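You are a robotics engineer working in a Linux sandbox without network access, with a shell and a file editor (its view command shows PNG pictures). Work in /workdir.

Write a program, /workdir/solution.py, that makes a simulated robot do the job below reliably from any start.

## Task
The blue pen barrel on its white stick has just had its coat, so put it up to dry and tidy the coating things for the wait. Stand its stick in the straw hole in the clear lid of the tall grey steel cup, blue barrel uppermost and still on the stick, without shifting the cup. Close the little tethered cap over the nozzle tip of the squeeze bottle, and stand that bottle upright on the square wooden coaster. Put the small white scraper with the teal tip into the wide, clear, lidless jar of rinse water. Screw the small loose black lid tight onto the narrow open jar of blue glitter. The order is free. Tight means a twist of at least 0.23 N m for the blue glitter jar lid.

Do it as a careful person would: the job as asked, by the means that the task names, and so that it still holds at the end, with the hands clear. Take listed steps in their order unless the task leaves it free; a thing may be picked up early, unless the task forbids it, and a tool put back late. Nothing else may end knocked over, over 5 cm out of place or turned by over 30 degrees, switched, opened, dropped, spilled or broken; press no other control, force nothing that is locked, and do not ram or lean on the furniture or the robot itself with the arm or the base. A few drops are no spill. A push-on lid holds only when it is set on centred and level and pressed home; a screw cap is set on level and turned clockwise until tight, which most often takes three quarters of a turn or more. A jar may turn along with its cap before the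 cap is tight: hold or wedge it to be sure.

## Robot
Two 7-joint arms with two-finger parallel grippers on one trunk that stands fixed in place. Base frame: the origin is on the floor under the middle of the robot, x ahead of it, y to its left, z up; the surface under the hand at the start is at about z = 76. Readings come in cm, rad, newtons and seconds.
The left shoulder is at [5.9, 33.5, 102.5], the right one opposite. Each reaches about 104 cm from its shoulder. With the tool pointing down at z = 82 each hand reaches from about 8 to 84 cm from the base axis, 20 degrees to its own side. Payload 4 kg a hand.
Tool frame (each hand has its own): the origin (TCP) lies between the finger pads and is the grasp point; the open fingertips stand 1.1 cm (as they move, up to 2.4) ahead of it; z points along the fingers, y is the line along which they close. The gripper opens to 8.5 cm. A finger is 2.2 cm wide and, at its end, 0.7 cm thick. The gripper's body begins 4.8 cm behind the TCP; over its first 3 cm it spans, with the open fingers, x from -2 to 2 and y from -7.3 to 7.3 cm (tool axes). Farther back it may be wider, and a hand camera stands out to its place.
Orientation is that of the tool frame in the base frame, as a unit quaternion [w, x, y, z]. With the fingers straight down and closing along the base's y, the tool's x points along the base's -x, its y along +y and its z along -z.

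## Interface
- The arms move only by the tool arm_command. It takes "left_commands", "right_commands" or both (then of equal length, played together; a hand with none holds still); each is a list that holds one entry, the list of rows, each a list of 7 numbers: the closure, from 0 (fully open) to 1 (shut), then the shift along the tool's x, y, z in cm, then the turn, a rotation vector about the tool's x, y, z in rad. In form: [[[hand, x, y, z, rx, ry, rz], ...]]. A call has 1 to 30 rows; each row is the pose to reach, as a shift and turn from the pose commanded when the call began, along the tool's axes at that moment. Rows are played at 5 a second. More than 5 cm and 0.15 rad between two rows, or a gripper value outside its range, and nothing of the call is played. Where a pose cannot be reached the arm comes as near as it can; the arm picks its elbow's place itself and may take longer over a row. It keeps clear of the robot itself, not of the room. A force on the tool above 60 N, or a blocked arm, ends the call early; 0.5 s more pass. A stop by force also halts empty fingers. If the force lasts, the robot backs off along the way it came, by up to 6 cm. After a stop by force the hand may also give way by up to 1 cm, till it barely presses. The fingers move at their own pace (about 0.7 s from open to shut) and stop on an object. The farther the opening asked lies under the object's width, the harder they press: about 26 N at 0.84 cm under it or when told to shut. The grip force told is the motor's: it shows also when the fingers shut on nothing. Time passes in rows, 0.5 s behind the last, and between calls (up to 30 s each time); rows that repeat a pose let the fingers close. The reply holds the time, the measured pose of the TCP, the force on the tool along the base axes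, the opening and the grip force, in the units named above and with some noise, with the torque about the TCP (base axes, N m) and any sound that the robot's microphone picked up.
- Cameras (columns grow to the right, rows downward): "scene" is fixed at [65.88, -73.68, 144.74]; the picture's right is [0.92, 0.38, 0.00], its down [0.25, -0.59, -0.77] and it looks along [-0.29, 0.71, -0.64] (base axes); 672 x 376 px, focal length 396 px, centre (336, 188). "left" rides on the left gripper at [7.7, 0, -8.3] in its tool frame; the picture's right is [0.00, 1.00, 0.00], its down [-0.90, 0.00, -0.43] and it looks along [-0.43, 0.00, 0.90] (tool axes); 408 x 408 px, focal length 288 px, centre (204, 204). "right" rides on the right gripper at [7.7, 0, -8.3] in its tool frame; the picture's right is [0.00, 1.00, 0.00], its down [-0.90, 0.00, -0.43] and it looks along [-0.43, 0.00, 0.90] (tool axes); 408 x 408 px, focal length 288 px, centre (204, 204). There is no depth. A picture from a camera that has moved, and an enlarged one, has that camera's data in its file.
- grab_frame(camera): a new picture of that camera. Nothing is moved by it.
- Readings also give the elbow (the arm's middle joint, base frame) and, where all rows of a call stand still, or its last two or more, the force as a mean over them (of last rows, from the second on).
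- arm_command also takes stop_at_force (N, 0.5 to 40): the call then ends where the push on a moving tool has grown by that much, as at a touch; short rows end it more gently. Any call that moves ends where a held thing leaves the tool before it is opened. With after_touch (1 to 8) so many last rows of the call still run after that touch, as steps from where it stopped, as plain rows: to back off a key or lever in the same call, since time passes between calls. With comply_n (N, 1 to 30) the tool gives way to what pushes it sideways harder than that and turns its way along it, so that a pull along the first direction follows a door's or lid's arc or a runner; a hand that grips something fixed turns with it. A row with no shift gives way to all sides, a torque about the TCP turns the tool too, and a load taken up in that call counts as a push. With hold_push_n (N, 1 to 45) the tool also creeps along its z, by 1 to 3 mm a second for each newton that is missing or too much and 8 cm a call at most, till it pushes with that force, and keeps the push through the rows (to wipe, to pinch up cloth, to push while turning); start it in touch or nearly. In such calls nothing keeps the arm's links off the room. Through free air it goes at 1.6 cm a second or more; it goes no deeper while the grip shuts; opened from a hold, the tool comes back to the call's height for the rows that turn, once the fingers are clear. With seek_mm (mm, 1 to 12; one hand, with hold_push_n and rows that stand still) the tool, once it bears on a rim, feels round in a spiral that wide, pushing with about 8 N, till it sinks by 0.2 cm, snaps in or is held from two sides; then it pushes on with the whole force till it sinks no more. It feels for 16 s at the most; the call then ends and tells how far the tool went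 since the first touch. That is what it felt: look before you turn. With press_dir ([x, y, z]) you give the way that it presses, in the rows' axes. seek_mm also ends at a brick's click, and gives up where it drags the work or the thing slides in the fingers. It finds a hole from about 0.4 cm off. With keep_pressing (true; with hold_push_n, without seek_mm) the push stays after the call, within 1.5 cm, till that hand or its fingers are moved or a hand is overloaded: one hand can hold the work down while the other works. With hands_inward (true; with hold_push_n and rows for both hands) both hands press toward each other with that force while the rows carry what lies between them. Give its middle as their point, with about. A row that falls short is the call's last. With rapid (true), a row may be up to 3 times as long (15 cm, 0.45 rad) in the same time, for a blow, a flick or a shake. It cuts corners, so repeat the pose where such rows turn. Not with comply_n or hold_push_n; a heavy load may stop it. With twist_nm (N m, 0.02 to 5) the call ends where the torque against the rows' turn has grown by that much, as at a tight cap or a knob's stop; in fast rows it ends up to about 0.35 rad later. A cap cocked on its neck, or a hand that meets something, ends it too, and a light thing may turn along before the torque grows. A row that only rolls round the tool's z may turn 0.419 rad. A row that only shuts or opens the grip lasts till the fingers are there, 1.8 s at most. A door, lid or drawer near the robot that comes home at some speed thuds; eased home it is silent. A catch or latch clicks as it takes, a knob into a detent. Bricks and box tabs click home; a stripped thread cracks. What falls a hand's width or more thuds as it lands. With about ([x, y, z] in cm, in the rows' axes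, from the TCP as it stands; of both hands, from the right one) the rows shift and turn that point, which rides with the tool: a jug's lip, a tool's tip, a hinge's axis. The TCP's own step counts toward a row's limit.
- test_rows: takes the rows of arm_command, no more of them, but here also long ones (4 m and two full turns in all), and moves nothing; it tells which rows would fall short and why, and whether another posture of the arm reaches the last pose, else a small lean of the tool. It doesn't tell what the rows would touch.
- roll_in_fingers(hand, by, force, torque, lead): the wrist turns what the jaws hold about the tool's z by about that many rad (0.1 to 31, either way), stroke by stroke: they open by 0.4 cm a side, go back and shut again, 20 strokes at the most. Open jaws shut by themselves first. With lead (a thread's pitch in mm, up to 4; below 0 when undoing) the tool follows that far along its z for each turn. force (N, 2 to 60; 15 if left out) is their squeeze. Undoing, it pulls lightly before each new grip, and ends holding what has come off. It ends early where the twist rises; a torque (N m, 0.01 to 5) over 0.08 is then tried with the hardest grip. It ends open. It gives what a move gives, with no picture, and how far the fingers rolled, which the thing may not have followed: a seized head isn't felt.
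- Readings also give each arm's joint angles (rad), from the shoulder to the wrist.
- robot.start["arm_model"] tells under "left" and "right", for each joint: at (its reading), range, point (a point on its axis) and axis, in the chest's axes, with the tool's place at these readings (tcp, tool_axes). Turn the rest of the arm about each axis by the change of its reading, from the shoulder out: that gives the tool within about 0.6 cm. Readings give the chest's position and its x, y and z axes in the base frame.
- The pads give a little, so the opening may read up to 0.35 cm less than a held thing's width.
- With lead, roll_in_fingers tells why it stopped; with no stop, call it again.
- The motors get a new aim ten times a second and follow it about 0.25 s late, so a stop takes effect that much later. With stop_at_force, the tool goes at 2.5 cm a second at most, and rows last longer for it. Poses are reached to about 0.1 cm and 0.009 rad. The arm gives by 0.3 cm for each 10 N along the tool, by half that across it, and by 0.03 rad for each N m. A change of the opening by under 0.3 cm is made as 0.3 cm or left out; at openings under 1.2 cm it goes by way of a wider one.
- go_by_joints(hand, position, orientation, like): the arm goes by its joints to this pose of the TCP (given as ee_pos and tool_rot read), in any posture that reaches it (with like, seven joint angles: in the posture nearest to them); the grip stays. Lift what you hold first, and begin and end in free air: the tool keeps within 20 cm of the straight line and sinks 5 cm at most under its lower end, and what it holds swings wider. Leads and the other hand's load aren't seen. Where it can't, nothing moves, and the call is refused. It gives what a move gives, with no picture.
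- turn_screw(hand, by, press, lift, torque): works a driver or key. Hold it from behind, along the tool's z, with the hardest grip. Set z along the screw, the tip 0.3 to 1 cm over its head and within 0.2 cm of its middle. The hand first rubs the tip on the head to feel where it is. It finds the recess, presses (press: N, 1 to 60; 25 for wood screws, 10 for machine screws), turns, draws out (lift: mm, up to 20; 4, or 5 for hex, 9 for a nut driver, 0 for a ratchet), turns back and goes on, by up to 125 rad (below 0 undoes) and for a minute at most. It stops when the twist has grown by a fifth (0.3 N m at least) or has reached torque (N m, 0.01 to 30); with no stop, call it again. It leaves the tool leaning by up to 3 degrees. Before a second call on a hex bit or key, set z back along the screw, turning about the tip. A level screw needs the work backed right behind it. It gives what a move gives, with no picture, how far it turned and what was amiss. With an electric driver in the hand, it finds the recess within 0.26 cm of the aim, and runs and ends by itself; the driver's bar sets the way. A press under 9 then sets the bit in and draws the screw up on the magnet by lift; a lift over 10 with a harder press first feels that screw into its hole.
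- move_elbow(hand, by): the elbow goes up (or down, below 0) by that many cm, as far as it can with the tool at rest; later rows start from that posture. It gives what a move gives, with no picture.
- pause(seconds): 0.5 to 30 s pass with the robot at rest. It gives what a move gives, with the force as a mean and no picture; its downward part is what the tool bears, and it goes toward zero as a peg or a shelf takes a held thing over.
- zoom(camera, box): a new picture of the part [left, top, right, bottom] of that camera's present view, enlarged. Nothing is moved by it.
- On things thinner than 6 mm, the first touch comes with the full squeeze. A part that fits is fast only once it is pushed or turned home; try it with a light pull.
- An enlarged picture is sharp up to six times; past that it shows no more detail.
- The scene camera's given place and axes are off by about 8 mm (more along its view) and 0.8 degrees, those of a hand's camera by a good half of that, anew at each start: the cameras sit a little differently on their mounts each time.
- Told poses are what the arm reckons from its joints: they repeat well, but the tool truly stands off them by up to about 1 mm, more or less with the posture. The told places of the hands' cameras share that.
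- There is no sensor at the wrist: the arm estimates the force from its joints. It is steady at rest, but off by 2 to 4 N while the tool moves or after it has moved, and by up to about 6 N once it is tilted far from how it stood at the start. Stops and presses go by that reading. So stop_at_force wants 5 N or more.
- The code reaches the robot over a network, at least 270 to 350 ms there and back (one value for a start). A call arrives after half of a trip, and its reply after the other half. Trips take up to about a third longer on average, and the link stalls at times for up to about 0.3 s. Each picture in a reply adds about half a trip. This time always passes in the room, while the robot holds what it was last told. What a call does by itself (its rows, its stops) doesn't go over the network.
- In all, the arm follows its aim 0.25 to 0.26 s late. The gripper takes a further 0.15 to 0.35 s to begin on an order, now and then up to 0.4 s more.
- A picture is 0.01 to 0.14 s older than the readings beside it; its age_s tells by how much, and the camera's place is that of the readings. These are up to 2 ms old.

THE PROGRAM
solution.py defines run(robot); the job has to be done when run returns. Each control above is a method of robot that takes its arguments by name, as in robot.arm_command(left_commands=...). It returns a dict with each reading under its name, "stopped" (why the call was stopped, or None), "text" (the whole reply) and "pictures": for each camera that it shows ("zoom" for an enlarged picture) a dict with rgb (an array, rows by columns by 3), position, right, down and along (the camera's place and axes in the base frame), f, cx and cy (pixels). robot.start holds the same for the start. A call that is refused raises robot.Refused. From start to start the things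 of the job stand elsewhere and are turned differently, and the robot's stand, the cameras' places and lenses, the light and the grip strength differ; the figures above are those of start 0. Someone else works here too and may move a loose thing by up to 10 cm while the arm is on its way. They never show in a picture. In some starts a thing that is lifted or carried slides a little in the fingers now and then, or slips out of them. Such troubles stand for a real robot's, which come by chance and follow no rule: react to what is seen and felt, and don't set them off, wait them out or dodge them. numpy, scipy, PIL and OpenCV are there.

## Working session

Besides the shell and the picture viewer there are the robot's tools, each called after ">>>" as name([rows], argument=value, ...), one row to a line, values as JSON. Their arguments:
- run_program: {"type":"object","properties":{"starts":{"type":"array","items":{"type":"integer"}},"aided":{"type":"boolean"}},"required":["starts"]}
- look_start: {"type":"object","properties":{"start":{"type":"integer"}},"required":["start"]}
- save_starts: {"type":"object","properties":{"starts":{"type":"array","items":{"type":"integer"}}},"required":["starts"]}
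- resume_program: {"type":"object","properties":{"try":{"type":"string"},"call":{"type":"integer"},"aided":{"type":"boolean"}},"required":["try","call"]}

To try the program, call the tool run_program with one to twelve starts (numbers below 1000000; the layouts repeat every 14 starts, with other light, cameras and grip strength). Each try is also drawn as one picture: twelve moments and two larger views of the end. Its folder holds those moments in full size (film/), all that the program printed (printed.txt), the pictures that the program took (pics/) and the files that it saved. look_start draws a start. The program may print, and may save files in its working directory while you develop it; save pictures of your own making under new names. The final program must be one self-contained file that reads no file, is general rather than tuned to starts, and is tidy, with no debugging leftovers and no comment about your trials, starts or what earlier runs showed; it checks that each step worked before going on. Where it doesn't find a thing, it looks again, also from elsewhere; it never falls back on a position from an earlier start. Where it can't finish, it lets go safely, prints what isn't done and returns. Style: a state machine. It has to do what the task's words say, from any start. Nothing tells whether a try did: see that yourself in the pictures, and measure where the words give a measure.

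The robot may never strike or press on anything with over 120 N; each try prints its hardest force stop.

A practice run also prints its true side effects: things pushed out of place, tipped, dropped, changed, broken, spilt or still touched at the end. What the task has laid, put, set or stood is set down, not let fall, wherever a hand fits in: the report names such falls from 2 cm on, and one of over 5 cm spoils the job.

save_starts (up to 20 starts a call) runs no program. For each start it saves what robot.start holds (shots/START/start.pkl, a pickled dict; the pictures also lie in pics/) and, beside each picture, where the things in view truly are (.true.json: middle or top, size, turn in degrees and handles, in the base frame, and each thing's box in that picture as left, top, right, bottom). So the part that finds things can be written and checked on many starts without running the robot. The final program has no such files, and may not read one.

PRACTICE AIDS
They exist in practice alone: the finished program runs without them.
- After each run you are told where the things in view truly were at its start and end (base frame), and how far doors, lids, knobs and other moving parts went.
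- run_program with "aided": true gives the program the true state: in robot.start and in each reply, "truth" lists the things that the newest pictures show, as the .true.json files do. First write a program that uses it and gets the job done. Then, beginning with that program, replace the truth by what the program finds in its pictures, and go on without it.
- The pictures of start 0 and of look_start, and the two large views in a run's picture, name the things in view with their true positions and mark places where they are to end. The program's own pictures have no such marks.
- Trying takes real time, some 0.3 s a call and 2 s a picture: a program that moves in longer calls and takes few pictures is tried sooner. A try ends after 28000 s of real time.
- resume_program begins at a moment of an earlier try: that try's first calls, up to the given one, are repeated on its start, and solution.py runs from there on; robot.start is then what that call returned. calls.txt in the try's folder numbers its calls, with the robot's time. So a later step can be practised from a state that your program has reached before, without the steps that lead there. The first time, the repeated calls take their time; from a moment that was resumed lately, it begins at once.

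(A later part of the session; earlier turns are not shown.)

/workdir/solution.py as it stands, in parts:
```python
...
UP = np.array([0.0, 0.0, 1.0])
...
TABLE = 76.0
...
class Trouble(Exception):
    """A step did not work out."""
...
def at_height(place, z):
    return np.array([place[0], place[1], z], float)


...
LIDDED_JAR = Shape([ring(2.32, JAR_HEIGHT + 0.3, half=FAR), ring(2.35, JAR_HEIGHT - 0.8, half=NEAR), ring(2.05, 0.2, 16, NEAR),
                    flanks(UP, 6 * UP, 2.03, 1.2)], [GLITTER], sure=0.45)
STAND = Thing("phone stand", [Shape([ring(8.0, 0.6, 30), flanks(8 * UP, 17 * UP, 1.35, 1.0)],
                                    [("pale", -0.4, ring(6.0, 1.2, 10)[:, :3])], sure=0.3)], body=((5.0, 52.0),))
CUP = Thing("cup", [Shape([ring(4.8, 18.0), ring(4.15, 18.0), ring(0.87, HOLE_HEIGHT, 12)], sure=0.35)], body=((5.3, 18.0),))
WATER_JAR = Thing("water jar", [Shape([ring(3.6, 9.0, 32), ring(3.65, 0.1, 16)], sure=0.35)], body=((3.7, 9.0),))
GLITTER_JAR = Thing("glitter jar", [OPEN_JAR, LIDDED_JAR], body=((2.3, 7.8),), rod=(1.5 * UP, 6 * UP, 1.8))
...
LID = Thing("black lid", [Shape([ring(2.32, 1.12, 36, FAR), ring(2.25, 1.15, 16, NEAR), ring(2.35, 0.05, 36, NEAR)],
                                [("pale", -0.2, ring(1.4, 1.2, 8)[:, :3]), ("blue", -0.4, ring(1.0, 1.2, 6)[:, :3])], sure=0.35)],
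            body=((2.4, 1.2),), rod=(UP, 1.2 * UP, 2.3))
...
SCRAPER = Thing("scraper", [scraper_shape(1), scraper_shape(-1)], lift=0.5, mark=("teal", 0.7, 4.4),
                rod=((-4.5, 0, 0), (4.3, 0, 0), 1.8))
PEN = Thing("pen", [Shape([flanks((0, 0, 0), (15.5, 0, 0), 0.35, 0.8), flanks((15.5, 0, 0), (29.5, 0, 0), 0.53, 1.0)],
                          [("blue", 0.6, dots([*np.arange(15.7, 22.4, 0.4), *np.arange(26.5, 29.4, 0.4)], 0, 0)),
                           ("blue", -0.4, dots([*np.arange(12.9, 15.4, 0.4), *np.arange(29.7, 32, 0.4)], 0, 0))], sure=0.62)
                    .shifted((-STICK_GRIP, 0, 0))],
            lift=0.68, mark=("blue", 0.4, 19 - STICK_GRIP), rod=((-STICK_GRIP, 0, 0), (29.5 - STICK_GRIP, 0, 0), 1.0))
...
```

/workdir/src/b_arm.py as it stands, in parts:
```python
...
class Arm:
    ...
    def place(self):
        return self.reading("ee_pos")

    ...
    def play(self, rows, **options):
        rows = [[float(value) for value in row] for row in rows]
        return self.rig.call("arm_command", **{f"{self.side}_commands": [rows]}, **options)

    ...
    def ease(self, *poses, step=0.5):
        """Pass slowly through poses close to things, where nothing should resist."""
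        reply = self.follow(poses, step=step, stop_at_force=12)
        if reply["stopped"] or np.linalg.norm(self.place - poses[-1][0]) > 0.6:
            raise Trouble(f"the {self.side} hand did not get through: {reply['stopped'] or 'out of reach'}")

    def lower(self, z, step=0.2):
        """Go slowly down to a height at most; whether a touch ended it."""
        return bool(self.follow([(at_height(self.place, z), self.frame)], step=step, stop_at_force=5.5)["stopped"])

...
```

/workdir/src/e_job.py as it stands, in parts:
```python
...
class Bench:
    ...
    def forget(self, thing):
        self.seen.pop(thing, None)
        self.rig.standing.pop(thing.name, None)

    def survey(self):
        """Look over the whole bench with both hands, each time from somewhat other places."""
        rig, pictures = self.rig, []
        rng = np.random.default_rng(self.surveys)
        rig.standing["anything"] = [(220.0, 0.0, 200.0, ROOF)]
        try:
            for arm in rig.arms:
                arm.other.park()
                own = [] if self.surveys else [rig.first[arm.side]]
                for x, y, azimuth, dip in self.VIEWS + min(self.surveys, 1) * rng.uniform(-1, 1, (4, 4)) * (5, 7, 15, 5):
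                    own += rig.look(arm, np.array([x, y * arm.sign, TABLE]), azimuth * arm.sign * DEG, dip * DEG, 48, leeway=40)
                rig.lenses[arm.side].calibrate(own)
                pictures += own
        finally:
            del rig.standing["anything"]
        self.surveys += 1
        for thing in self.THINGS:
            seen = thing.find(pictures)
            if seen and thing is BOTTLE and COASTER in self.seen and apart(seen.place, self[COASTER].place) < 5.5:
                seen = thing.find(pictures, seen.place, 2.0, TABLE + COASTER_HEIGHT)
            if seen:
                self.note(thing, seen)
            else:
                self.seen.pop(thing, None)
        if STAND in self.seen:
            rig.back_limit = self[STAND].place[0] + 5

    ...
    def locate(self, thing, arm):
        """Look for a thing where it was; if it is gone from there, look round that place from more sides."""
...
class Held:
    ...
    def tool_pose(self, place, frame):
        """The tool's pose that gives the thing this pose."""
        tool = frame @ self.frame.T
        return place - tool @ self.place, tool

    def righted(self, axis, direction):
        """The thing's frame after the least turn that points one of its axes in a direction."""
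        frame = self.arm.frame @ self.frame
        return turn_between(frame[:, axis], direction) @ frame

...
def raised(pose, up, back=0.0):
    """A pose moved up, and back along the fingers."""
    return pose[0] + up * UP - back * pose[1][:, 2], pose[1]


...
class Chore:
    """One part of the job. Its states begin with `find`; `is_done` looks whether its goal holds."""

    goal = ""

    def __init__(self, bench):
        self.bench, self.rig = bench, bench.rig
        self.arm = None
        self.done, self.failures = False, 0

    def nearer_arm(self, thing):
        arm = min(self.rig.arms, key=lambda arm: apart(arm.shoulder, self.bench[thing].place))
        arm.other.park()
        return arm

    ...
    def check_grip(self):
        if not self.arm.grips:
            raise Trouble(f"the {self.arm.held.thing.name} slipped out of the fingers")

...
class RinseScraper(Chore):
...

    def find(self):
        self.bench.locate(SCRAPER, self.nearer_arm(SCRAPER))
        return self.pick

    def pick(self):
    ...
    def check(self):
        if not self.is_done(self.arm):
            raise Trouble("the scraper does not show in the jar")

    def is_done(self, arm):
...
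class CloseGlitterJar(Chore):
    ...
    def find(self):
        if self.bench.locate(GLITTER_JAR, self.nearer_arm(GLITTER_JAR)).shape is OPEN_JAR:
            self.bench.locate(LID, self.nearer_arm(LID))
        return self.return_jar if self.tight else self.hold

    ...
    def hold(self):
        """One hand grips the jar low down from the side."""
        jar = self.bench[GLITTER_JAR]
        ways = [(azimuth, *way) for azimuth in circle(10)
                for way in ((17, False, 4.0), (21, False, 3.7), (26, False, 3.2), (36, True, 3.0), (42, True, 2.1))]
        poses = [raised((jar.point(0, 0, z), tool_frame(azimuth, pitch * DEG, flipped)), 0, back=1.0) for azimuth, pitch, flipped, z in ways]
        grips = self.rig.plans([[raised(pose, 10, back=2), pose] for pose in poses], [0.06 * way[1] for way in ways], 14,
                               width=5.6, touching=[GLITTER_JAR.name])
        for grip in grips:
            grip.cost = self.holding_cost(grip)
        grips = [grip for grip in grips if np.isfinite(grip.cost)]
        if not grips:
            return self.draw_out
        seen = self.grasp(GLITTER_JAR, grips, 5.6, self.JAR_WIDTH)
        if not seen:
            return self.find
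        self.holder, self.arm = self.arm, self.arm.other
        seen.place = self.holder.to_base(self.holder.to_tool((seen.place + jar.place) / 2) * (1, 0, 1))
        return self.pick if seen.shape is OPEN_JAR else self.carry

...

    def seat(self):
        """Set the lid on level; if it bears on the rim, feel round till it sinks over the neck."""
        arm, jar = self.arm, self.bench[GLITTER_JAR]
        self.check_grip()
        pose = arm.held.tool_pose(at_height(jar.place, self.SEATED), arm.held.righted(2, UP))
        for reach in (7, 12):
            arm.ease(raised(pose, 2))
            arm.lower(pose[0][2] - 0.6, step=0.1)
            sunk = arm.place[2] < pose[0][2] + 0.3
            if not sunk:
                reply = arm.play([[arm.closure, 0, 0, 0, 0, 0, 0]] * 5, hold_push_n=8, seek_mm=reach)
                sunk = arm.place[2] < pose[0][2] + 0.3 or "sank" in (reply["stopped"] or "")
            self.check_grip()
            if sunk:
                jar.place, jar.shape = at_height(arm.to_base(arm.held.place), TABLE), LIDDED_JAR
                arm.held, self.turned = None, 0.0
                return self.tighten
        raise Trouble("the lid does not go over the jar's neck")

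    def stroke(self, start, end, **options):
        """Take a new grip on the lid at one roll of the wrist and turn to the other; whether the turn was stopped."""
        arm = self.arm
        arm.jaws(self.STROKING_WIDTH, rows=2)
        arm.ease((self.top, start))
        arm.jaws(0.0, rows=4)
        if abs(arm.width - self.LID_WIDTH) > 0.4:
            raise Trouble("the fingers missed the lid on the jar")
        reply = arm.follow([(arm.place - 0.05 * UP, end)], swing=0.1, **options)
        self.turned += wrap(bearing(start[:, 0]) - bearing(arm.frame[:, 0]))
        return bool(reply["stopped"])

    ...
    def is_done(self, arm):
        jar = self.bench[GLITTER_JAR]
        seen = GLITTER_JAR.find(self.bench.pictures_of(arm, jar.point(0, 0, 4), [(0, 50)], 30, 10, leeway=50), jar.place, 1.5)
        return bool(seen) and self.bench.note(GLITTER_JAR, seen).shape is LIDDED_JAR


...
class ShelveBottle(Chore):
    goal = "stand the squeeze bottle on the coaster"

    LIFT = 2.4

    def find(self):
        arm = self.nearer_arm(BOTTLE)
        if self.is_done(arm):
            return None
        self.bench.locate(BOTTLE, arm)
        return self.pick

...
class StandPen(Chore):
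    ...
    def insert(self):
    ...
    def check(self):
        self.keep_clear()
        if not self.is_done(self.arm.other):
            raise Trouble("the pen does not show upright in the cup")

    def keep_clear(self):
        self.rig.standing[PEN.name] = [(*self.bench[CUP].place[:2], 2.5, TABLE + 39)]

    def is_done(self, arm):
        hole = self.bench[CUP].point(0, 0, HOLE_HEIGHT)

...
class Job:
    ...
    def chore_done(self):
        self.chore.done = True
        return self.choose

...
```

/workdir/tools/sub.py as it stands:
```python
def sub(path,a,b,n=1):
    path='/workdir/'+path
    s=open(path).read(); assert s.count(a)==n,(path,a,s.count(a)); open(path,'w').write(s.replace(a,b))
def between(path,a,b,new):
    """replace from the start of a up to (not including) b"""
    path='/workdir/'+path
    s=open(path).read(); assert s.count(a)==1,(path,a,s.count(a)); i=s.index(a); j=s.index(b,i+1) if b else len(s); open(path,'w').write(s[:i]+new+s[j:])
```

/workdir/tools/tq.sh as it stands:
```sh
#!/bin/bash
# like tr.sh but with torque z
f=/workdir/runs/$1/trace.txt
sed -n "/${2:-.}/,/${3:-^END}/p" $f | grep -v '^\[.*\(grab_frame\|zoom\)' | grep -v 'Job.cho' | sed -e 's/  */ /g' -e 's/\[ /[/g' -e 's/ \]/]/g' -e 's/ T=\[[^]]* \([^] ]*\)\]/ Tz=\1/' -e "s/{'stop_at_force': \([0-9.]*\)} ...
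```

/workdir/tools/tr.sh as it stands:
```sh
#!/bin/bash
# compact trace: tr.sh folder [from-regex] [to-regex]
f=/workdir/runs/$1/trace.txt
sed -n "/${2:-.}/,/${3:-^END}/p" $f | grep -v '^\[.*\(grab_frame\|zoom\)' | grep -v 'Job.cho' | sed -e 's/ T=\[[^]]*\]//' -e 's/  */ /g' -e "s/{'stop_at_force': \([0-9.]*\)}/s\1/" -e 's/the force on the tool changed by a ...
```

>>> run_program(starts=[15,17,18,20], aided=true)

```text
start 15: the program ran to its end; ended at 688 s after 245 calls; force stops 0; side effects: none; picture: runs/011_start15/film.png
truly, at the start (base frame, cm): bottle tip cap middle [60.6, -9.3, 94.4], turned to 72.0 degrees (shut 0.0, open 100.0); squeeze bottle middle [58.4, -7.7, 84.2], turned 158.0 degrees; wooden coaster middle [60.3, 11.5, 76.5], turned -13.0 degrees; silicone scraper middle [27.7, 15.1, 76.5], turned -177.0 degrees; rinse water jar middle [32.9, 29.1, 80.5], turned 158.0 degrees; blue glitter jar middle [41.8, 31.4, 79.7], turned -148.0 degrees; pen stick middle [55.0, -28.2, 76.7], turned 127.0 degrees; drying cup straw hole top [43.0, -10.0, 83.9], turned -90.0 degrees; clear cup lid middle [43.0, -9.6, 93.2], turned -90.0 degrees; crumpled paper scrap middle [44.3, -12.9, 88.7], turned -26.0 degrees; crumpled paper scrap middle [41.8, -13.0, 88.6], turned -119.0 degrees; crumpled paper scrap middle [39.9, -11.0, 89.0], turned -7.0 degrees; crumpled paper scrap middle [40.2, -8.9, 89.0], turned -51.0 degrees; crumpled paper scrap middle [41.8, -7.4, 89.1], turned 116.0 degrees; crumpled paper scrap middle [40.5, -12.0, 87.6], turned -124.0 degrees; crumpled paper scrap middle [43.1, -13.2, 87.3], turned 100.0 degrees
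truly, at the end (base frame, cm): bottle tip cap middle [61.0, 11.0, 96.2], turned to -0.0 degrees (shut 0.0, open 100.0); squeeze bottle middle [60.6, 11.0, 85.0], turned -170.0 degrees; wooden coaster middle [60.3, 11.5, 76.5], turned -13.0 degrees; silicone scraper middle [33.3, 29.4, 81.3], turned -79.0 degrees; rinse water jar middle [32.9, 29.1, 80.5], turned 158.0 degrees; blue glitter jar middle [41.7, 31.0, 79.7], turned -149.0 degrees; pen stick middle [43.0, -10.0, 93.3], turned -150.0 degrees; blue glitter jar lid middle [41.7, 31.0, 83.1], turned -54.0 degrees; tumbler middle [57.0, -56.9, 85.8], turned -83.0 degrees; left turner arm middle [55.2, -42.1, 85.8], turned to 0.0 degrees (shut 0.0, open 360.0); top-coated pen barrel middle [43.0, -10.0, 106.3], turned -150.0 degrees; right turner arm middle [64.9, -55.9, 85.8], turned to -0.0 degrees (shut 0.0, open 360.0)
truly, parts that move: bottle tip cap turns from 0 (shut) to 100 (open) degrees: 72 at the start, 0 to 72 on the way, -0 at the end; left turner arm turns from 0 (shut) to 360 (open) degrees: 0 at the start, 0 to 0 on the way, 0 at the end; right turner arm turns from 0 (shut) to 360 (open) degrees: -0 at the start, -0 to -0 on the way, -0 at the end; stand pole slides from 0 (shut) to 130 (open) mm: 0.1 at the start, 0.1 to 0.1 on the way, 0.1 at the end; stand twist clutch turns from 0 (shut) to 90 (open) degrees: 0 at the start, 0 to 0 on the way, 0 at the end; heat gun button slides from 0 (shut) to 2 (open) mm: -0 at the start, -0 to -0 on the way, -0 at the end
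Trouble in 'pick' (put the scraper into the jar of rinse water): the left hand fell short: stopped in row 6 (left hand): the held thing left the tool; the commanded pose is now the measured one
Done: put the scraper into the jar of rinse water
Done: screw the black lid tight onto the glitter jar
Done: close the tip cap of the squeeze bottle
Done: stand the squeeze bottle on the coaster
Done: stand the pen's stick in the straw hole of the cup
clock 687.9 calls 245 pics 63

start 17: the program ran to its end; ended at 610 s after 212 calls; force stops 0; side effects: none; picture: runs/011_start17/film.png
truly, at the start (base frame, cm): bottle tip cap middle [67.6, -11.7, 94.4], turned to 72.0 degrees (shut 0.0, open 100.0); squeeze bottle middle [69.8, -10.1, 84.2], turned 50.0 degrees; wooden coaster middle [66.1, 9.1, 76.5], turned 97.0 degrees; silicone scraper middle [31.3, 8.0, 76.5], turned 26.0 degrees; rinse water jar middle [22.7, 31.3, 80.5], turned 179.0 degrees; blue glitter jar middle [34.3, -9.8, 79.7], turned -91.0 degrees; pen stick middle [55.0, -28.2, 76.7], turned 127.0 degrees; drying cup straw hole top [43.0, -10.0, 83.9], turned -90.0 degrees; clear cup lid middle [43.0, -9.6, 93.2], turned -90.0 degrees; crumpled paper scrap middle [41.8, -12.9, 88.6], turned -119.0 degrees; crumpled paper scrap middle [44.3, -12.9, 88.7], turned -26.0 degrees; crumpled paper scrap middle [39.9, -11.0, 89.0], turned -7.0 degrees; crumpled paper scrap middle [40.6, -12.0, 87.6], turned -124.0 degrees; crumpled paper scrap middle [40.2, -8.9, 89.0], turned -51.0 degrees; crumpled paper scrap middle [45.2, -12.2, 87.2], turned 175.0 degrees; crumpled paper scrap middle [41.8, -7.4, 89.1], turned 116.0 degrees
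truly, at the end (base frame, cm): bottle tip cap middle [65.7, 8.8, 96.2], turned to -0.0 degrees (shut 0.0, open 100.0); squeeze bottle middle [66.0, 9.0, 85.0], turned 49.0 degrees; wooden coaster middle [66.1, 9.1, 76.5], turned 97.0 degrees; silicone scraper middle [22.8, 31.4, 81.3], turned -32.0 degrees; rinse water jar middle [22.7, 31.3, 80.5], turned 179.0 degrees; blue glitter jar middle [33.9, -7.7, 79.7], turned -96.0 degrees; pen stick middle [43.0, -10.3, 93.3], turned -150.0 degrees; tumbler middle [57.0, -56.9, 85.8], turned -83.0 degrees; left turner arm middle [55.2, -42.0, 85.8], turned to 0.0 degrees (shut 0.0, open 360.0); top-coated pen barrel middle [43.2, -10.8, 106.3], turned -150.0 degrees; right turner arm middle [64.9, -55.9, 85.8], turned to -0.0 degrees (shut 0.0, open 360.0)
truly, parts that move: bottle tip cap turns from 0 (shut) to 100 (open) degrees: 72 at the start, -0 to 72 on the way, -0 at the end; left turner arm turns from 0 (shut) to 360 (open) degrees: 0 at the start, 0 to 0 on the way, 0 at the end; right turner arm turns from 0 (shut) to 360 (open) degrees: -0 at the start, -0 to -0 on the way, -0 at the end; stand pole slides from 0 (shut) to 130 (open) mm: 0.1 at the start, 0.1 to 0.1 on the way, 0.1 at the end; stand twist clutch turns from 0 (shut) to 90 (open) degrees: 0 at the start, 0 to 0 on the way, 0 at the end; phone holder turns from 0 (shut) to 80 (open) degrees: 0 at the start, 0 to 0 on the way, 0 at the end; heat gun button slides from 0 (shut) to 2 (open) mm: -0 at the start, -0 to -0 on the way, -0 at the end
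Done: put the scraper into the jar of rinse water
Done: screw the black lid tight onto the glitter jar
Done: close the tip cap of the squeeze bottle
Done: stand the squeeze bottle on the coaster
Done: stand the pen's stick in the straw hole of the cup
clock 610.0 calls 212 pics 52

start 18: the program ran to its end; ended at 522 s after 179 calls; force stops 0; side effects: none; picture: runs/011_start18/film.png
truly, at the start (base frame, cm): bottle tip cap middle [75.2, 15.5, 94.4], turned to 72.0 degrees (shut 0.0, open 100.0); squeeze bottle middle [74.0, 13.1, 84.2], turned -103.0 degrees; wooden coaster middle [61.5, -4.9, 76.5], turned 125.0 degrees; silicone scraper middle [44.7, 10.7, 76.5], turned 19.0 degrees; rinse water jar middle [41.5, 37.0, 80.5], turned 159.0 degrees; blue glitter jar middle [30.6, 0.9, 79.7], turned -167.0 degrees; pen stick middle [55.0, -28.2, 76.7], turned 127.0 degrees; drying cup straw hole top [43.0, -10.0, 83.9], turned -90.0 degrees; clear cup lid middle [43.0, -9.6, 93.2], turned -90.0 degrees; crumpled paper scrap middle [40.2, -8.9, 89.0], turned -51.0 degrees; crumpled paper scrap middle [41.8, -7.4, 89.1], turned 116.0 degrees; crumpled paper scrap middle [41.8, -12.9, 88.6], turned -119.0 degrees; crumpled paper scrap middle [44.3, -12.9, 88.7], turned -26.0 degrees; crumpled paper scrap middle [44.3, -7.1, 88.7], turned -142.0 degrees; crumpled paper scrap middle [43.1, -13.2, 87.3], turned 100.0 degrees; crumpled paper scrap middle [42.8, -6.8, 87.6], turned 100.0 degrees
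truly, at the end (base frame, cm): bottle tip cap middle [61.8, -4.7, 96.2], turned to -0.0 degrees (shut 0.0, open 100.0); squeeze bottle middle [61.5, -4.8, 85.0], turned -142.0 degrees; wooden coaster middle [61.5, -4.9, 76.5], turned 125.0 degrees; silicone scraper middle [41.8, 37.2, 81.3], turned -79.0 degrees; rinse water jar middle [41.5, 37.0, 80.5], turned 159.0 degrees; blue glitter jar middle [30.7, 0.8, 79.7], turned -169.0 degrees; pen stick middle [43.0, -10.3, 93.3], turned -150.0 degrees; tumbler middle [57.0, -56.9, 85.8], turned -83.0 degrees; left turner arm middle [55.2, -42.0, 85.8], turned to 0.0 degrees (shut 0.0, open 360.0); top-coated pen barrel middle [43.1, -10.8, 106.3], turned -150.0 degrees; right turner arm middle [64.9, -55.9, 85.8], turned to -0.0 degrees (shut 0.0, open 360.0)
truly, parts that move: bottle tip cap turns from 0 (shut) to 100 (open) degrees: 72 at the start, 0 to 72 on the way, -0 at the end; left turner arm turns from 0 (shut) to 360 (open) degrees: 0 at the start, 0 to 0 on the way, 0 at the end; scale tare button slides from 0 (shut) to 2 (open) mm: -0 at the start, -0 to -0 on the way, -0 at the end; right turner arm turns from 0 (shut) to 360 (open) degrees: -0 at the start, -0 to -0 on the way, -0 at the end; heat gun button slides from 0 (shut) to 2 (open) mm: -0 at the start, -0 to -0 on the way, -0 at the end; stand twist clutch turns from 0 (shut) to 90 (open) degrees: 0 at the start, 0 to 0 on the way, 0 at the end
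Done: put the scraper into the jar of rinse water
Done: screw the black lid tight onto the glitter jar
Done: close the tip cap of the squeeze bottle
Done: stand the squeeze bottle on the coaster
Done: stand the pen's stick in the straw hole of the cup
clock 521.4 calls 179 pics 45

start 20: the program ran to its end; ended at 861 s after 284 calls; force stops 0; side effects: none; picture: runs/011_start20/film.png
truly, at the start (base frame, cm): bottle tip cap middle [78.2, 9.6, 94.4], turned to 72.0 degrees (shut 0.0, open 100.0); squeeze bottle middle [78.2, 12.3, 84.2], turned 105.0 degrees; wooden coaster middle [64.8, 4.1, 76.5], turned 40.0 degrees; silicone scraper middle [38.8, 1.7, 76.5], turned 124.0 degrees; rinse water jar middle [30.9, 30.6, 80.5], turned -142.0 degrees; blue glitter jar middle [37.9, 12.1, 79.7], turned -122.0 degrees; pen stick middle [60.0, -28.2, 76.7], turned 127.0 degrees; drying cup straw hole top [48.0, -10.0, 83.9], turned -90.0 degrees; clear cup lid middle [48.0, -9.6, 93.2], turned -90.0 degrees; crumpled paper scrap middle [44.9, -11.0, 89.0], turned -7.0 degrees; crumpled paper scrap middle [46.8, -13.0, 88.6], turned -119.0 degrees; crumpled paper scrap middle [45.2, -8.9, 89.0], turned -51.0 degrees; crumpled paper scrap middle [49.3, -12.9, 88.7], turned -26.0 degrees; crumpled paper scrap middle [46.8, -7.4, 89.1], turned 116.0 degrees; crumpled paper scrap middle [45.5, -12.0, 87.6], turned -124.0 degrees; crumpled paper scrap middle [48.1, -13.2, 87.3], turned 100.0 degrees
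truly, at the end (base frame, cm): bottle tip cap middle [64.7, 3.4, 96.2], turned to -0.0 degrees (shut 0.0, open 100.0); squeeze bottle middle [64.7, 3.8, 85.0], turned 104.0 degrees; wooden coaster middle [64.8, 4.1, 76.5], turned 40.0 degrees; silicone scraper middle [30.7, 30.4, 81.3], turned 103.0 degrees; rinse water jar middle [30.9, 30.6, 80.5], turned -142.0 degrees; blue glitter jar middle [37.9, 11.9, 79.7], turned -120.0 degrees; pen stick middle [48.1, -10.0, 93.3], turned -169.0 degrees; tumbler middle [62.0, -56.9, 85.8], turned -83.0 degrees; left turner arm middle [60.2, -42.1, 85.8], turned to 0.0 degrees (shut 0.0, open 360.0); top-coated pen barrel middle [48.1, -10.1, 106.3], turned -169.0 degrees
truly, parts that move: bottle tip cap turns from 0 (shut) to 100 (open) degrees: 72 at the start, 0 to 72 on the way, -0 at the end; left turner arm turns from 0 (shut) to 360 (open) degrees: 0 at the start, 0 to 0 on the way, 0 at the end; right turner arm turns from 0 (shut) to 360 (open) degrees: -0 at the start, -0 to -0 on the way, -0 at the end; heat gun button slides from 0 (shut) to 2 (open) mm: -0 at the start, -0 to -0 on the way, -0 at the end; stand pole slides from 0 (shut) to 130 (open) mm: 0.1 at the start, 0.1 to 0.1 on the way, 0.1 at the end; stand twist clutch turns from 0 (shut) to 90 (open) degrees: 0 at the start, 0 to 0 on the way, 0 at the end; phone holder turns from 0 (shut) to 80 (open) degrees: 0 at the start, 0 to 0 on the way, 0 at the end; phone holder jaw slides from 0 (shut) to 28 (open) mm: -0 at the start, -0 to -0 on the way, -0 at the end
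Trouble in 'tighten' (screw the black lid tight onto the glitter jar): the left hand did not get through: out of reach
Done: put the scraper into the jar of rinse water
Done: screw the black lid tight onto the glitter jar
Done: close the tip cap of the squeeze bottle
Done: stand the squeeze bottle on the coaster
Done: stand the pen's stick in the straw hole of the cup
clock 861.0 calls 284 pics 72
```

```bash
cd /workdir && tools/tq.sh 011_start15 RinseScraper.pick Job.survey | grep -v " fit " | head -16; echo ...; tools/tq.sh 011_start20 CloseGlitterJar.hold Job.recover | grep -v " fit " | head -42; cat /tmp/r1.txt
```

```text
== RinseScraper.pick
[24] l p=[14.8 26.34 110.98] F=[2.3 1.3 -0.5] Tz=0.01 w=4.4 gf=0.0 
[25] go_ l p=[32.27 15.92 87.8] F=[0.4 1.3 0.2] Tz=-0.16 w=4.4 gf=0.1 dq=0.01 
[27] l p=[32.15 15.93 78.81] F=[-0.2 1. 1.2] Tz=-0.05 w=4.4 gf=0.2 s12 
[29] l p=[32.18 15.93 78.84] F=[-0.2 1. 1.1] Tz=-0.04 w=2.51 gf=0.1 
[30] l p=[32.18 15.93 78.85] F=[0.1 0.7 1.2] Tz=-0.07 w=2.16 gf=27.2 
[31] l p=[32.18 15.93 86.35] F=[0.2 1.5 2.] Tz=-0.1 w=0.32 gf=1.3 ['stopped in row 6 (left hand): the held thing left the tool']
 ~~ e scraper:[28.3, 15.0, 76.5] y-176.0 t0
!! TROUBLE the left hand fell short: stopped in row 6 (left hand): the held thing left the tool; the commanded pose is now the measured one
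== Job.recover
[32] l p=[32.18 15.94 86.37] F=[0.2 1.9 2.] Tz=-0.07 w=2.51 gf=0.0 
[33] l p=[32.15 15.94 87.84] F=[-0.4 1.7 1.2] Tz=0.05 w=2.51 gf=0.1 
[34] go_ l p=[30.02 50. 112.02] F=[2.5 0.2 -0.2] Tz=-0.06 w=2.51 gf=0.1 dq=0.01 
== Job.survey
== RinseScraper.pick
[55] l p=[15.19 26.18 111.01] F=[1.8 2. -0.4] Tz=-0.11 w=4.4 gf=0.0 
...
== CloseGlitterJar.hold
[77] go_ l p=[29.99 50.05 112.05] F=[0.6 -1.2 -0.7] Tz=0.16 w=3.41 gf=0.0 dq=0.01 
[78] r p=[29.99 -50.01 112.] F=[-0.6 -2.5 -0.1] Tz=0.02 w=5.64 gf=0.0 
[79] go_ r p=[36.32 -10.95 94.35] F=[0.8 -0.8 2.3] Tz=-0.09 w=5.64 gf=0.0 dq=0.01 
[80] go_ r p=[35.24 12.41 90.73] F=[-1.6 -0.7 0.8] Tz=0.17 w=5.64 gf=0.0 dq=0.02 
[82] r p=[37.09 12.28 80.11] F=[-0.1 1.1 2.6] Tz=-0.22 w=5.64 gf=0.1 s12 
[84] r p=[37.08 12.27 80.14] F=[-0.2 1.1 2.6] Tz=-0.22 w=4.37 gf=0.1 
[85] r p=[37.07 12.28 80.14] F=[-0.2 1. 2.7] Tz=-0.22 w=3.91 gf=33.3 
== CloseGlitterJar.pick
[86] l p=[30.01 50.03 112.03] F=[0.2 -0.1 -0.3] Tz=0.17 w=6.6 gf=0.1 
[87] go_ l p=[49.1 19.86 90.83] F=[0.2 1. -0.9] Tz=0.04 w=6.6 gf=0.1 dq=0.02 
[89] l p=[49.04 19.83 78.45] F=[0.4 1. -0.1] Tz=0.17 w=6.6 gf=0.1 s12 
[91] l p=[49.04 19.83 78.46] F=[0.4 0.9 -0.1] Tz=0.17 w=5.08 gf=0.2 
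[92] l p=[49.04 19.83 78.46] F=[0.5 0.8 0.1] Tz=0.18 w=4.59 gf=33.4 
[93] l p=[48.97 19.89 90.98] F=[0.5 -0.1 -2.7] Tz=0. w=4.59 gf=33.7 
 ~~ r jar lid:[49.0, 20.0, 89.2] y-89.0 t0
== CloseGlitterJar.carry
[94] go_ l p=[38.01 12.12 91.23] F=[0.5 0.5 0.4] Tz=0.05 w=4.59 gf=33.9 dq=0.01 
 ~~ r jar lid:[38.1, 12.1, 89.4] y-128.0 t0
== CloseGlitterJar.seat
[95] l p=[38.01 12.16 87.29] F=[0.7 -0.7 0.4] Tz=0.11 w=4.59 gf=33.5 s12 
 ~~ r jar lid:[38.1, 12.2, 85.4] y-127.0 t0
[96] l p=[37.96 12.12 85.92] F=[0.5 -0.9 -1.1] Tz=0.06 w=4.59 gf=33.5 s5.5 ['stopped in row 18 (left hand): FORCE']
 ~~ r jar lid:[38.1, 12.1, 84.1] y-128.0 t0
[97] l p=[37.47 12.53 85.24] F=[-0.6 -5.1 8.7] Tz=0.03 w=4.59 gf=34.3 {'hold_push_n': 8, 'seek_mm': 7} ['the left tool went since the first touch: [-0.42, 0.47, -0.01]']
 ~~ itter jar:[37.6, 12.6, 79.7] y-119.0 t0
 ~~ r jar lid:[37.6, 12.6, 83.4] y-128.0 t0
== CloseGlitterJar.tighten
[98] l p=[37.64 12.19 85.21] F=[0.7 0.4 -1.2] Tz=0.05 w=6.01 gf=0.0 
 ~~ itter jar:[37.9, 12.1, 79.8] y-120.0 t1
 ~~ r jar lid:[37.9, 12.1, 83.4] y-128.0 t1
[99] l p=[37.23 12.99 84.93] F=[1.3 -4.5 1.3] Tz=0.12 w=6.08 gf=3.0 s12 
 ~~ itter jar:[37.8, 12.4, 79.8] y-119.0 t0
 ~~ r jar lid:[37.7, 12.4, 83.4] y-127.0 t0
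[100] l p=[37.39 12.62 85.19] F=[1.7 -9.6 3.7] Tz=-0.03 w=4.65 gf=33.7 
 ~~ itter jar:[37.6, 12.7, 79.8] y-119.0 t0
 ~~ r jar lid:[37.6, 12.7, 83.4] y-127.0 t0
[101] l p=[37.4 12.73 85.13] F=[1.1 -7. 6.8] Tz=0.06 w=4.65 gf=34.4 TW 
[102] l p=[37.62 12.42 85.15] F=[0.8 -0.1 -0.7] Tz=0.12 w=6.04 gf=0.1 
 ~~ itter jar:[37.9, 12.1, 79.8] y-120.0 t1
 ~~ r jar lid:[37.9, 12.1, 83.4] y169.0 t1
[103] l p=[37.17 13.06 84.87] F=[2. -5. -1.1] Tz=0.06 w=6.11 gf=2.7 s12 
0 ok ; 1 ok (0, 1); 2 ok ; 3 ok (0, 1); 4 ok ; 5 ok (0, 1); 6 ok ; 7 ok ; 8 ok ; 9 ok ; 10 ok (0, 1); 11 ok (1, 1); 12 ({'squee': (61, 14), 'woode': (61, -2), 'water': (31, 14), 'glitt': (44, 26), 'silic': (24, 3), 'yaw': -141, 'sh': [0.0, 0.0]}, 6, ['NOT DONE: screw the black lid ..NOT DONE: screw the black lid tight onto the glitt', "Trouble in 'pick' (screw the b..no way to reach the black lid"]) 
13 ok ; 14 ok ; 15 ok (0, 1); 16 ok ; 17 ok ; 18 ok ; 19 ok ; 20 ok ; 21 ok (0, 1); 22 ok ; 23 ok ; 24 ok ; 25 ok ; 26 ok ; 27 ok (1, 0); 28 ({'squee': (72, 12), 'woode': (69, -5), 'water': (24, 18), 'glitt': (43, 31), 'silic': (36, 12), 'yaw': -61, 'sh': [0.0, 0.0]}, 6, ['NOT DONE: screw the black lid ..NOT DONE: screw the black lid tight onto the glitt', "Trouble in 'pick' (screw the b..no way to reach the black lid"]) 
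29 ok ; 30 ok (0, 1); 31 ok ; 32 ok ; 33 ok ; 34 ok ; 35 ok ; 36 ok ; 37 ok ; 38 ok ; 39 ok ; 
```

```bash
cd /workdir && tools/tq.sh 011_start20 CloseGlitterJar.tighten Job.recover | grep -v " fit \|~~" | sed -n 8,24p | cut -c1-250; sed -n 96,100p runs/011_start20/calls.txt | cut -c1-400; for s in 15 17 18; do tools/tq.sh 011_start$s CloseGlitterJar.seat CloseGlitterJar.tighten | grep -v "==" | cut -c1-200; done
```

```text
!! TROUBLE the left hand did not get through: out of reach
== Job.recover
== CloseGlitterJar.tighten
[141] l p=[37.99 11.94 91.17] F=[1.3 0.3 -1.8] Tz=0.03 w=6.04 gf=0.1 
[142] l p=[37.97 12.01 85.26] F=[0.7 0.5 -0.9] Tz=0.04 w=6.04 gf=0.0 s12 
[143] l p=[37.95 12.04 85.23] F=[0.6 0.7 -0.7] Tz=0.05 w=4.77 gf=32.2 
[144] l p=[37.94 11.99 85.15] F=[0.3 0.7 -0.1] Tz=0.06 w=4.77 gf=32.1 TW 
[145] l p=[37.95 11.98 85.16] F=[0.8 0.9 -0.4] Tz=0.09 w=6.04 gf=0.2 
[146] l p=[37.94 12.01 85.25] F=[1.5 0.8 -2.3] Tz=0.09 w=6.04 gf=0.1 s12 
[147] l p=[37.91 12.03 85.22] F=[1.2 0.7 -1.8] Tz=0.08 w=4.71 gf=32.5 
[148] l p=[37.92 12.01 85.15] F=[-0.2 0. -0.2] Tz=0.12 w=4.71 gf=31.9 TW 
[149] l p=[37.92 12.01 85.15] F=[-0.2 0.1 -0.3] Tz=0.1 w=6.01 gf=0.0 
[150] l p=[38.03 11.94 85.22] F=[1.2 0.1 -0.8] Tz=0.05 w=6.01 gf=0.0 s12 
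[151] l p=[37.94 12.02 85.24] F=[1.3 -0.1 -1.3] Tz=0.01 w=4.68 gf=32.3 
[152] l p=[37.93 11.99 85.17] F=[1. 0.3 -0.6] Tz=0.11 w=4.68 gf=32.0 TW 
[153] l p=[37.93 11.98 85.18] F=[0.8 0.2 -0.7] Tz=0.05 w=5.95 gf=0.0 
[154] l p=[37.98 11.98 85.2] F=[1. 0. -1.] Tz=0. w=5.95 gf=0.2 s12 
96 292.7 s arm_command
97 310.3 s arm_command
98 313.6 s arm_command
99 314.7 s arm_command
100 317.4 s arm_command
[116] l p=[30.2 9.27 87.33] F=[0.7 1.6 0.5] Tz=-0.07 w=4.64 gf=27.3 s12 
 ~~ r jar lid:[30.1, 9.3, 85.5] y-148.0 t0
[117] l p=[30.24 9.27 85.] F=[-0.4 1.4 -1.1] Tz=-0.08 w=4.64 gf=27.8 s5.5 ['stopped in row 25 (left hand): FORCE']
 ~~ r jar lid:[30.1, 9.3, 83.5] y-148.0 t0
[85] l p=[30.05 8.92 87.24] F=[-0.6 -0.7 0.8] Tz=-0.05 w=4.76 gf=25.1 s12 
 ~~ r jar lid:[29.9, 8.9, 85.4] y-123.0 t0
[86] l p=[30. 8.98 85.21] F=[-1.5 1.7 0.3] Tz=-0.07 w=4.76 gf=24.2 s5.5 ['stopped in row 24 (left hand): FORCE']
 ~~ r jar lid:[29.9, 9.0, 83.4] y-123.0 t0
[66] l p=[30.63 0.81 87.26] F=[-0.8 -0.6 -0.8] Tz=0.08 w=4.76 gf=42.3 s12 
 ~~ r jar lid:[30.7, 0.8, 85.4] y-93.0 t0
[67] l p=[30.64 0.86 85.29] F=[-1.5 -0.3 -0.9] Tz=0.01 w=4.76 gf=42.8 s5.5 ['stopped in row 22 (left hand): FORCE']
 ~~ r jar lid:[30.7, 0.8, 83.4] y-93.0 t0
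```

```bash
cd /workdir && for k in 12 28; do grep -m1 -A14 "Jar.hold" /tmp/rand$k.txt | sed -e 's/ F=.* w=/ w=/' | cut -c1-110; done; for s in 15 17 18 20; do grep -h "lid:" runs/011_start$s/trace.txt | sed -e 's/.*\] //' | tr '\n' ' '; grep -h "twist_nm" runs/011_start$s/trace.txt | sed -e 's/.*0.35} *//' -e "s/\['stopped in row \([0-9]*\).*/\1/" | tr '\n' ','; echo; done
```

```text
== CloseGlitterJar.hold cpu=185
[46 t=96.5] go_ l p=[ 30.  50. 112.] w=3.3499999999999996 gf=0.0 dq=0.00  
[47 t=97.7] arm r p=[ 30. -50. 112.] w=5.6 gf=0.0  
[48 t=102.8] go_ r p=[ 41.61 -14.54 104.26] w=5.6 gf=0.0 dq=0.00  
[49 t=106.6] go_ r p=[41.42 26.83 90.76] w=5.6 gf=0.0 dq=0.00  
[50] grab_frame right #18
[51 t=112.4] arm r p=[42.94 26.28 79.59] w=5.6 gf=0.0 {'stop_at_force': 12} 
[52] grab_frame right #19
[53 t=114.0] arm r p=[42.94 26.28 79.59] w=4.4 gf=0.0  
[54 t=115.6] arm r p=[42.94 26.28 79.59] w=4.0 gf=30.0  
== CloseGlitterJar.pick cpu=188
[55 t=116.8] arm l p=[ 30.  50. 112.] w=6.6 gf=0.0  
[56 t=118.0] arm l p=[ 30.  50. 112.] w=6.6 gf=0.0  
!! TROUBLE no way to reach the black lid
== Job.recover cpu=188
== CloseGlitterJar.hold cpu=387
[48 t=95.8] go_ l p=[ 30.  50. 112.] w=3.3499999999999996 gf=0.0 dq=0.00  
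[49 t=97.0] arm r p=[ 30. -50. 112.] w=5.6 gf=0.0  
[50 t=101.3] go_ r p=[ 54.68 -34.72 100.23] w=5.6 gf=0.0 dq=0.00  
[51 t=105.7] go_ r p=[40.91 30.18 90.76] w=5.6 gf=0.0 dq=0.00  
[52] grab_frame right #18
[53 t=111.5] arm r p=[42.5  30.46 79.59] w=5.6 gf=0.0 {'stop_at_force': 12} 
[54] grab_frame right #19
[55 t=113.1] arm r p=[42.5  30.46 79.59] w=4.4 gf=0.0  
[56 t=114.7] arm r p=[42.5  30.46 79.59] w=4.0 gf=30.0  
== CloseGlitterJar.pick cpu=391
[57 t=115.9] arm l p=[ 30.  50. 112.] w=6.6 gf=0.0  
[58 t=117.1] arm l p=[ 30.  50. 112.] w=6.6 gf=0.0  
[59 t=118.3] arm l p=[ 30.  50. 112.] w=6.6 gf=0.0  
[60 t=119.5] arm l p=[ 30.  50. 112.] w=6.6 gf=0.0  
y-90.0 t0 y-90.0 t0 y-148.0 t0 y-148.0 t0 y-148.0 t0 y21.0 t0 y-54.0 t0 y-54.0 t0 y-54.0 t0 y-54.0 t0 ,,,12,3,3,
y-90.0 t0 y-90.0 t0 y-123.0 t0 y-123.0 t0 y-123.0 t0 y-19.0 t0 y-37.0 t0 y-37.0 t0 y-37.0 t0 y-37.0 t0 ,,,,3,2,2,
y-90.0 t0 y-90.0 t0 y-93.0 t0 y-93.0 t0 y-93.0 t0 y5.0 t0 ,,,,3,2,2,
y-90.0 t0 y-89.0 t0 y-128.0 t0 y-127.0 t0 y-128.0 t0 y-128.0 t0 y-128.0 t1 y-127.0 t0 y-127.0 t0 y169.0 t1 y-118.0 t0 y-118.0 t1 y-29.0 t0 ,,,,,4,3,3,
```

```bash
cd /workdir && python3 - <<'E'
import sys; sys.path.insert(0,'tools')
from sub import *
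E='src/e_job.py'; B='src/b_arm.py'
between(E,"    def seat(self):","    def stroke(",'''    def seat(self):
        """Set the lid on level; if it bears on the rim, press it and then feel round till it sinks over the neck."""
        arm, jar = self.arm, self.bench[GLITTER_JAR]
        self.check_grip()
        pose = arm.held.tool_pose(at_height(jar.place, self.SEATED), arm.held.righted(2, UP))
        for feeling in ({}, {"seek_mm": 7}, {"seek_mm": 12}):
            arm.ease(raised(pose, 2))
            arm.lower(pose[0][2] - 0.6, step=0.1)
            felt = ""
            if arm.place[2] > pose[0][2] + 0.3:
                felt = arm.play([[arm.closure, 0, 0, 0, 0, 0, 0]] * 10, hold_push_n=8, **feeling)["stopped"] or ""
            self.check_grip()
            if arm.place[2] < pose[0][2] + 0.3 or "sank" in felt:
                arm.held, jar.shape, self.turned = None, LIDDED_JAR, 0.0
                return self.tighten
        raise Trouble("the lid does not go over the jar's neck")

''')
sub(B,"np.linalg.norm(self.place - poses[-1][0]) > 0.6","np.linalg.norm(self.place - poses[-1][0]) > 1.0")
sub(E,"        if not grips:\n            return self.draw_out","        if not grips or (self.failures >= 2 and self.home is None):\n            return self.draw_out")
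sub(E,'''        if STAND in self.seen:
''','''        if GLITTER_JAR in self.seen and self[GLITTER_JAR].shape is LIDDED_JAR:
            self.forget(LID)
        if STAND in self.seen:
''')
sub(E,'''    def find(self):
        self.bench.locate(SCRAPER''','''    def find(self):
        if SCRAPER not in self.bench.seen:
            return self.check
        self.bench.locate(SCRAPER''')
sub(E,'''        if not self.is_done(self.arm):
            raise Trouble("the scraper does not show in the jar")''','''        if not self.is_done(self.arm or self.nearer_arm(WATER_JAR)):
            raise Trouble("the scraper does not show in the jar")''')
sub(E,'''    def find(self):
        self.bench.locate(PEN''','''    def find(self):
        if PEN not in self.bench.seen:
            return self.check
        self.bench.locate(PEN''')
sub(E,'''        self.keep_clear()
        if not self.is_done(self.arm.other):
            raise Trouble("the pen does not show upright in the cup")

    def keep_clear(self):
        self.rig.standing[PEN.name] = [(*self.bench[CUP].place[:2], 2.5, TABLE + 39)]
''','''        self.rig.standing[PEN.name] = [(*self.bench[CUP].place[:2], 2.5, TABLE + 39)]
        if not self.is_done(self.arm.other if self.arm else self.nearer_arm(CUP)):
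            raise Trouble("the pen does not show upright in the cup")
''')
sub(E,'''    goal = ""
''','''    goal = ""
    may_undo = ()
''')
sub(E,'''    goal = "stand the squeeze bottle on the coaster"
''','''    goal = "stand the squeeze bottle on the coaster"
    may_undo = (CapBottle,)
''')
sub(E,'''        self.chore.done = True
        return''','''        """What this chore may have undone is looked at again."""
        for chore in self.chores:
            chore.done = chore is self.chore or (chore.done and not isinstance(chore, self.chore.may_undo))
        return''')
E
python3 dev/mockrand.py 12,28; cat src/*.py dev/trace.py dev/full.py > solution.py
```

```text
12 ({'squee': (61, 14), 'woode': (61, -2), 'water': (31, 14), 'glitt': (44, 26), 'silic': (24, 3), 'yaw': -141, 'sh': [0.0, 0.0]}, 2, ["Trouble in 'pick' (screw the b..no way to reach the black lid"]) (0, 1)
28 ({'squee': (72, 12), 'woode': (69, -5), 'water': (24, 18), 'glitt': (43, 31), 'silic': (36, 12), 'yaw': -61, 'sh': [0.0, 0.0]}, 2, ["Trouble in 'pick' (screw the b..no way to reach the black lid"]) (0, 1)
```

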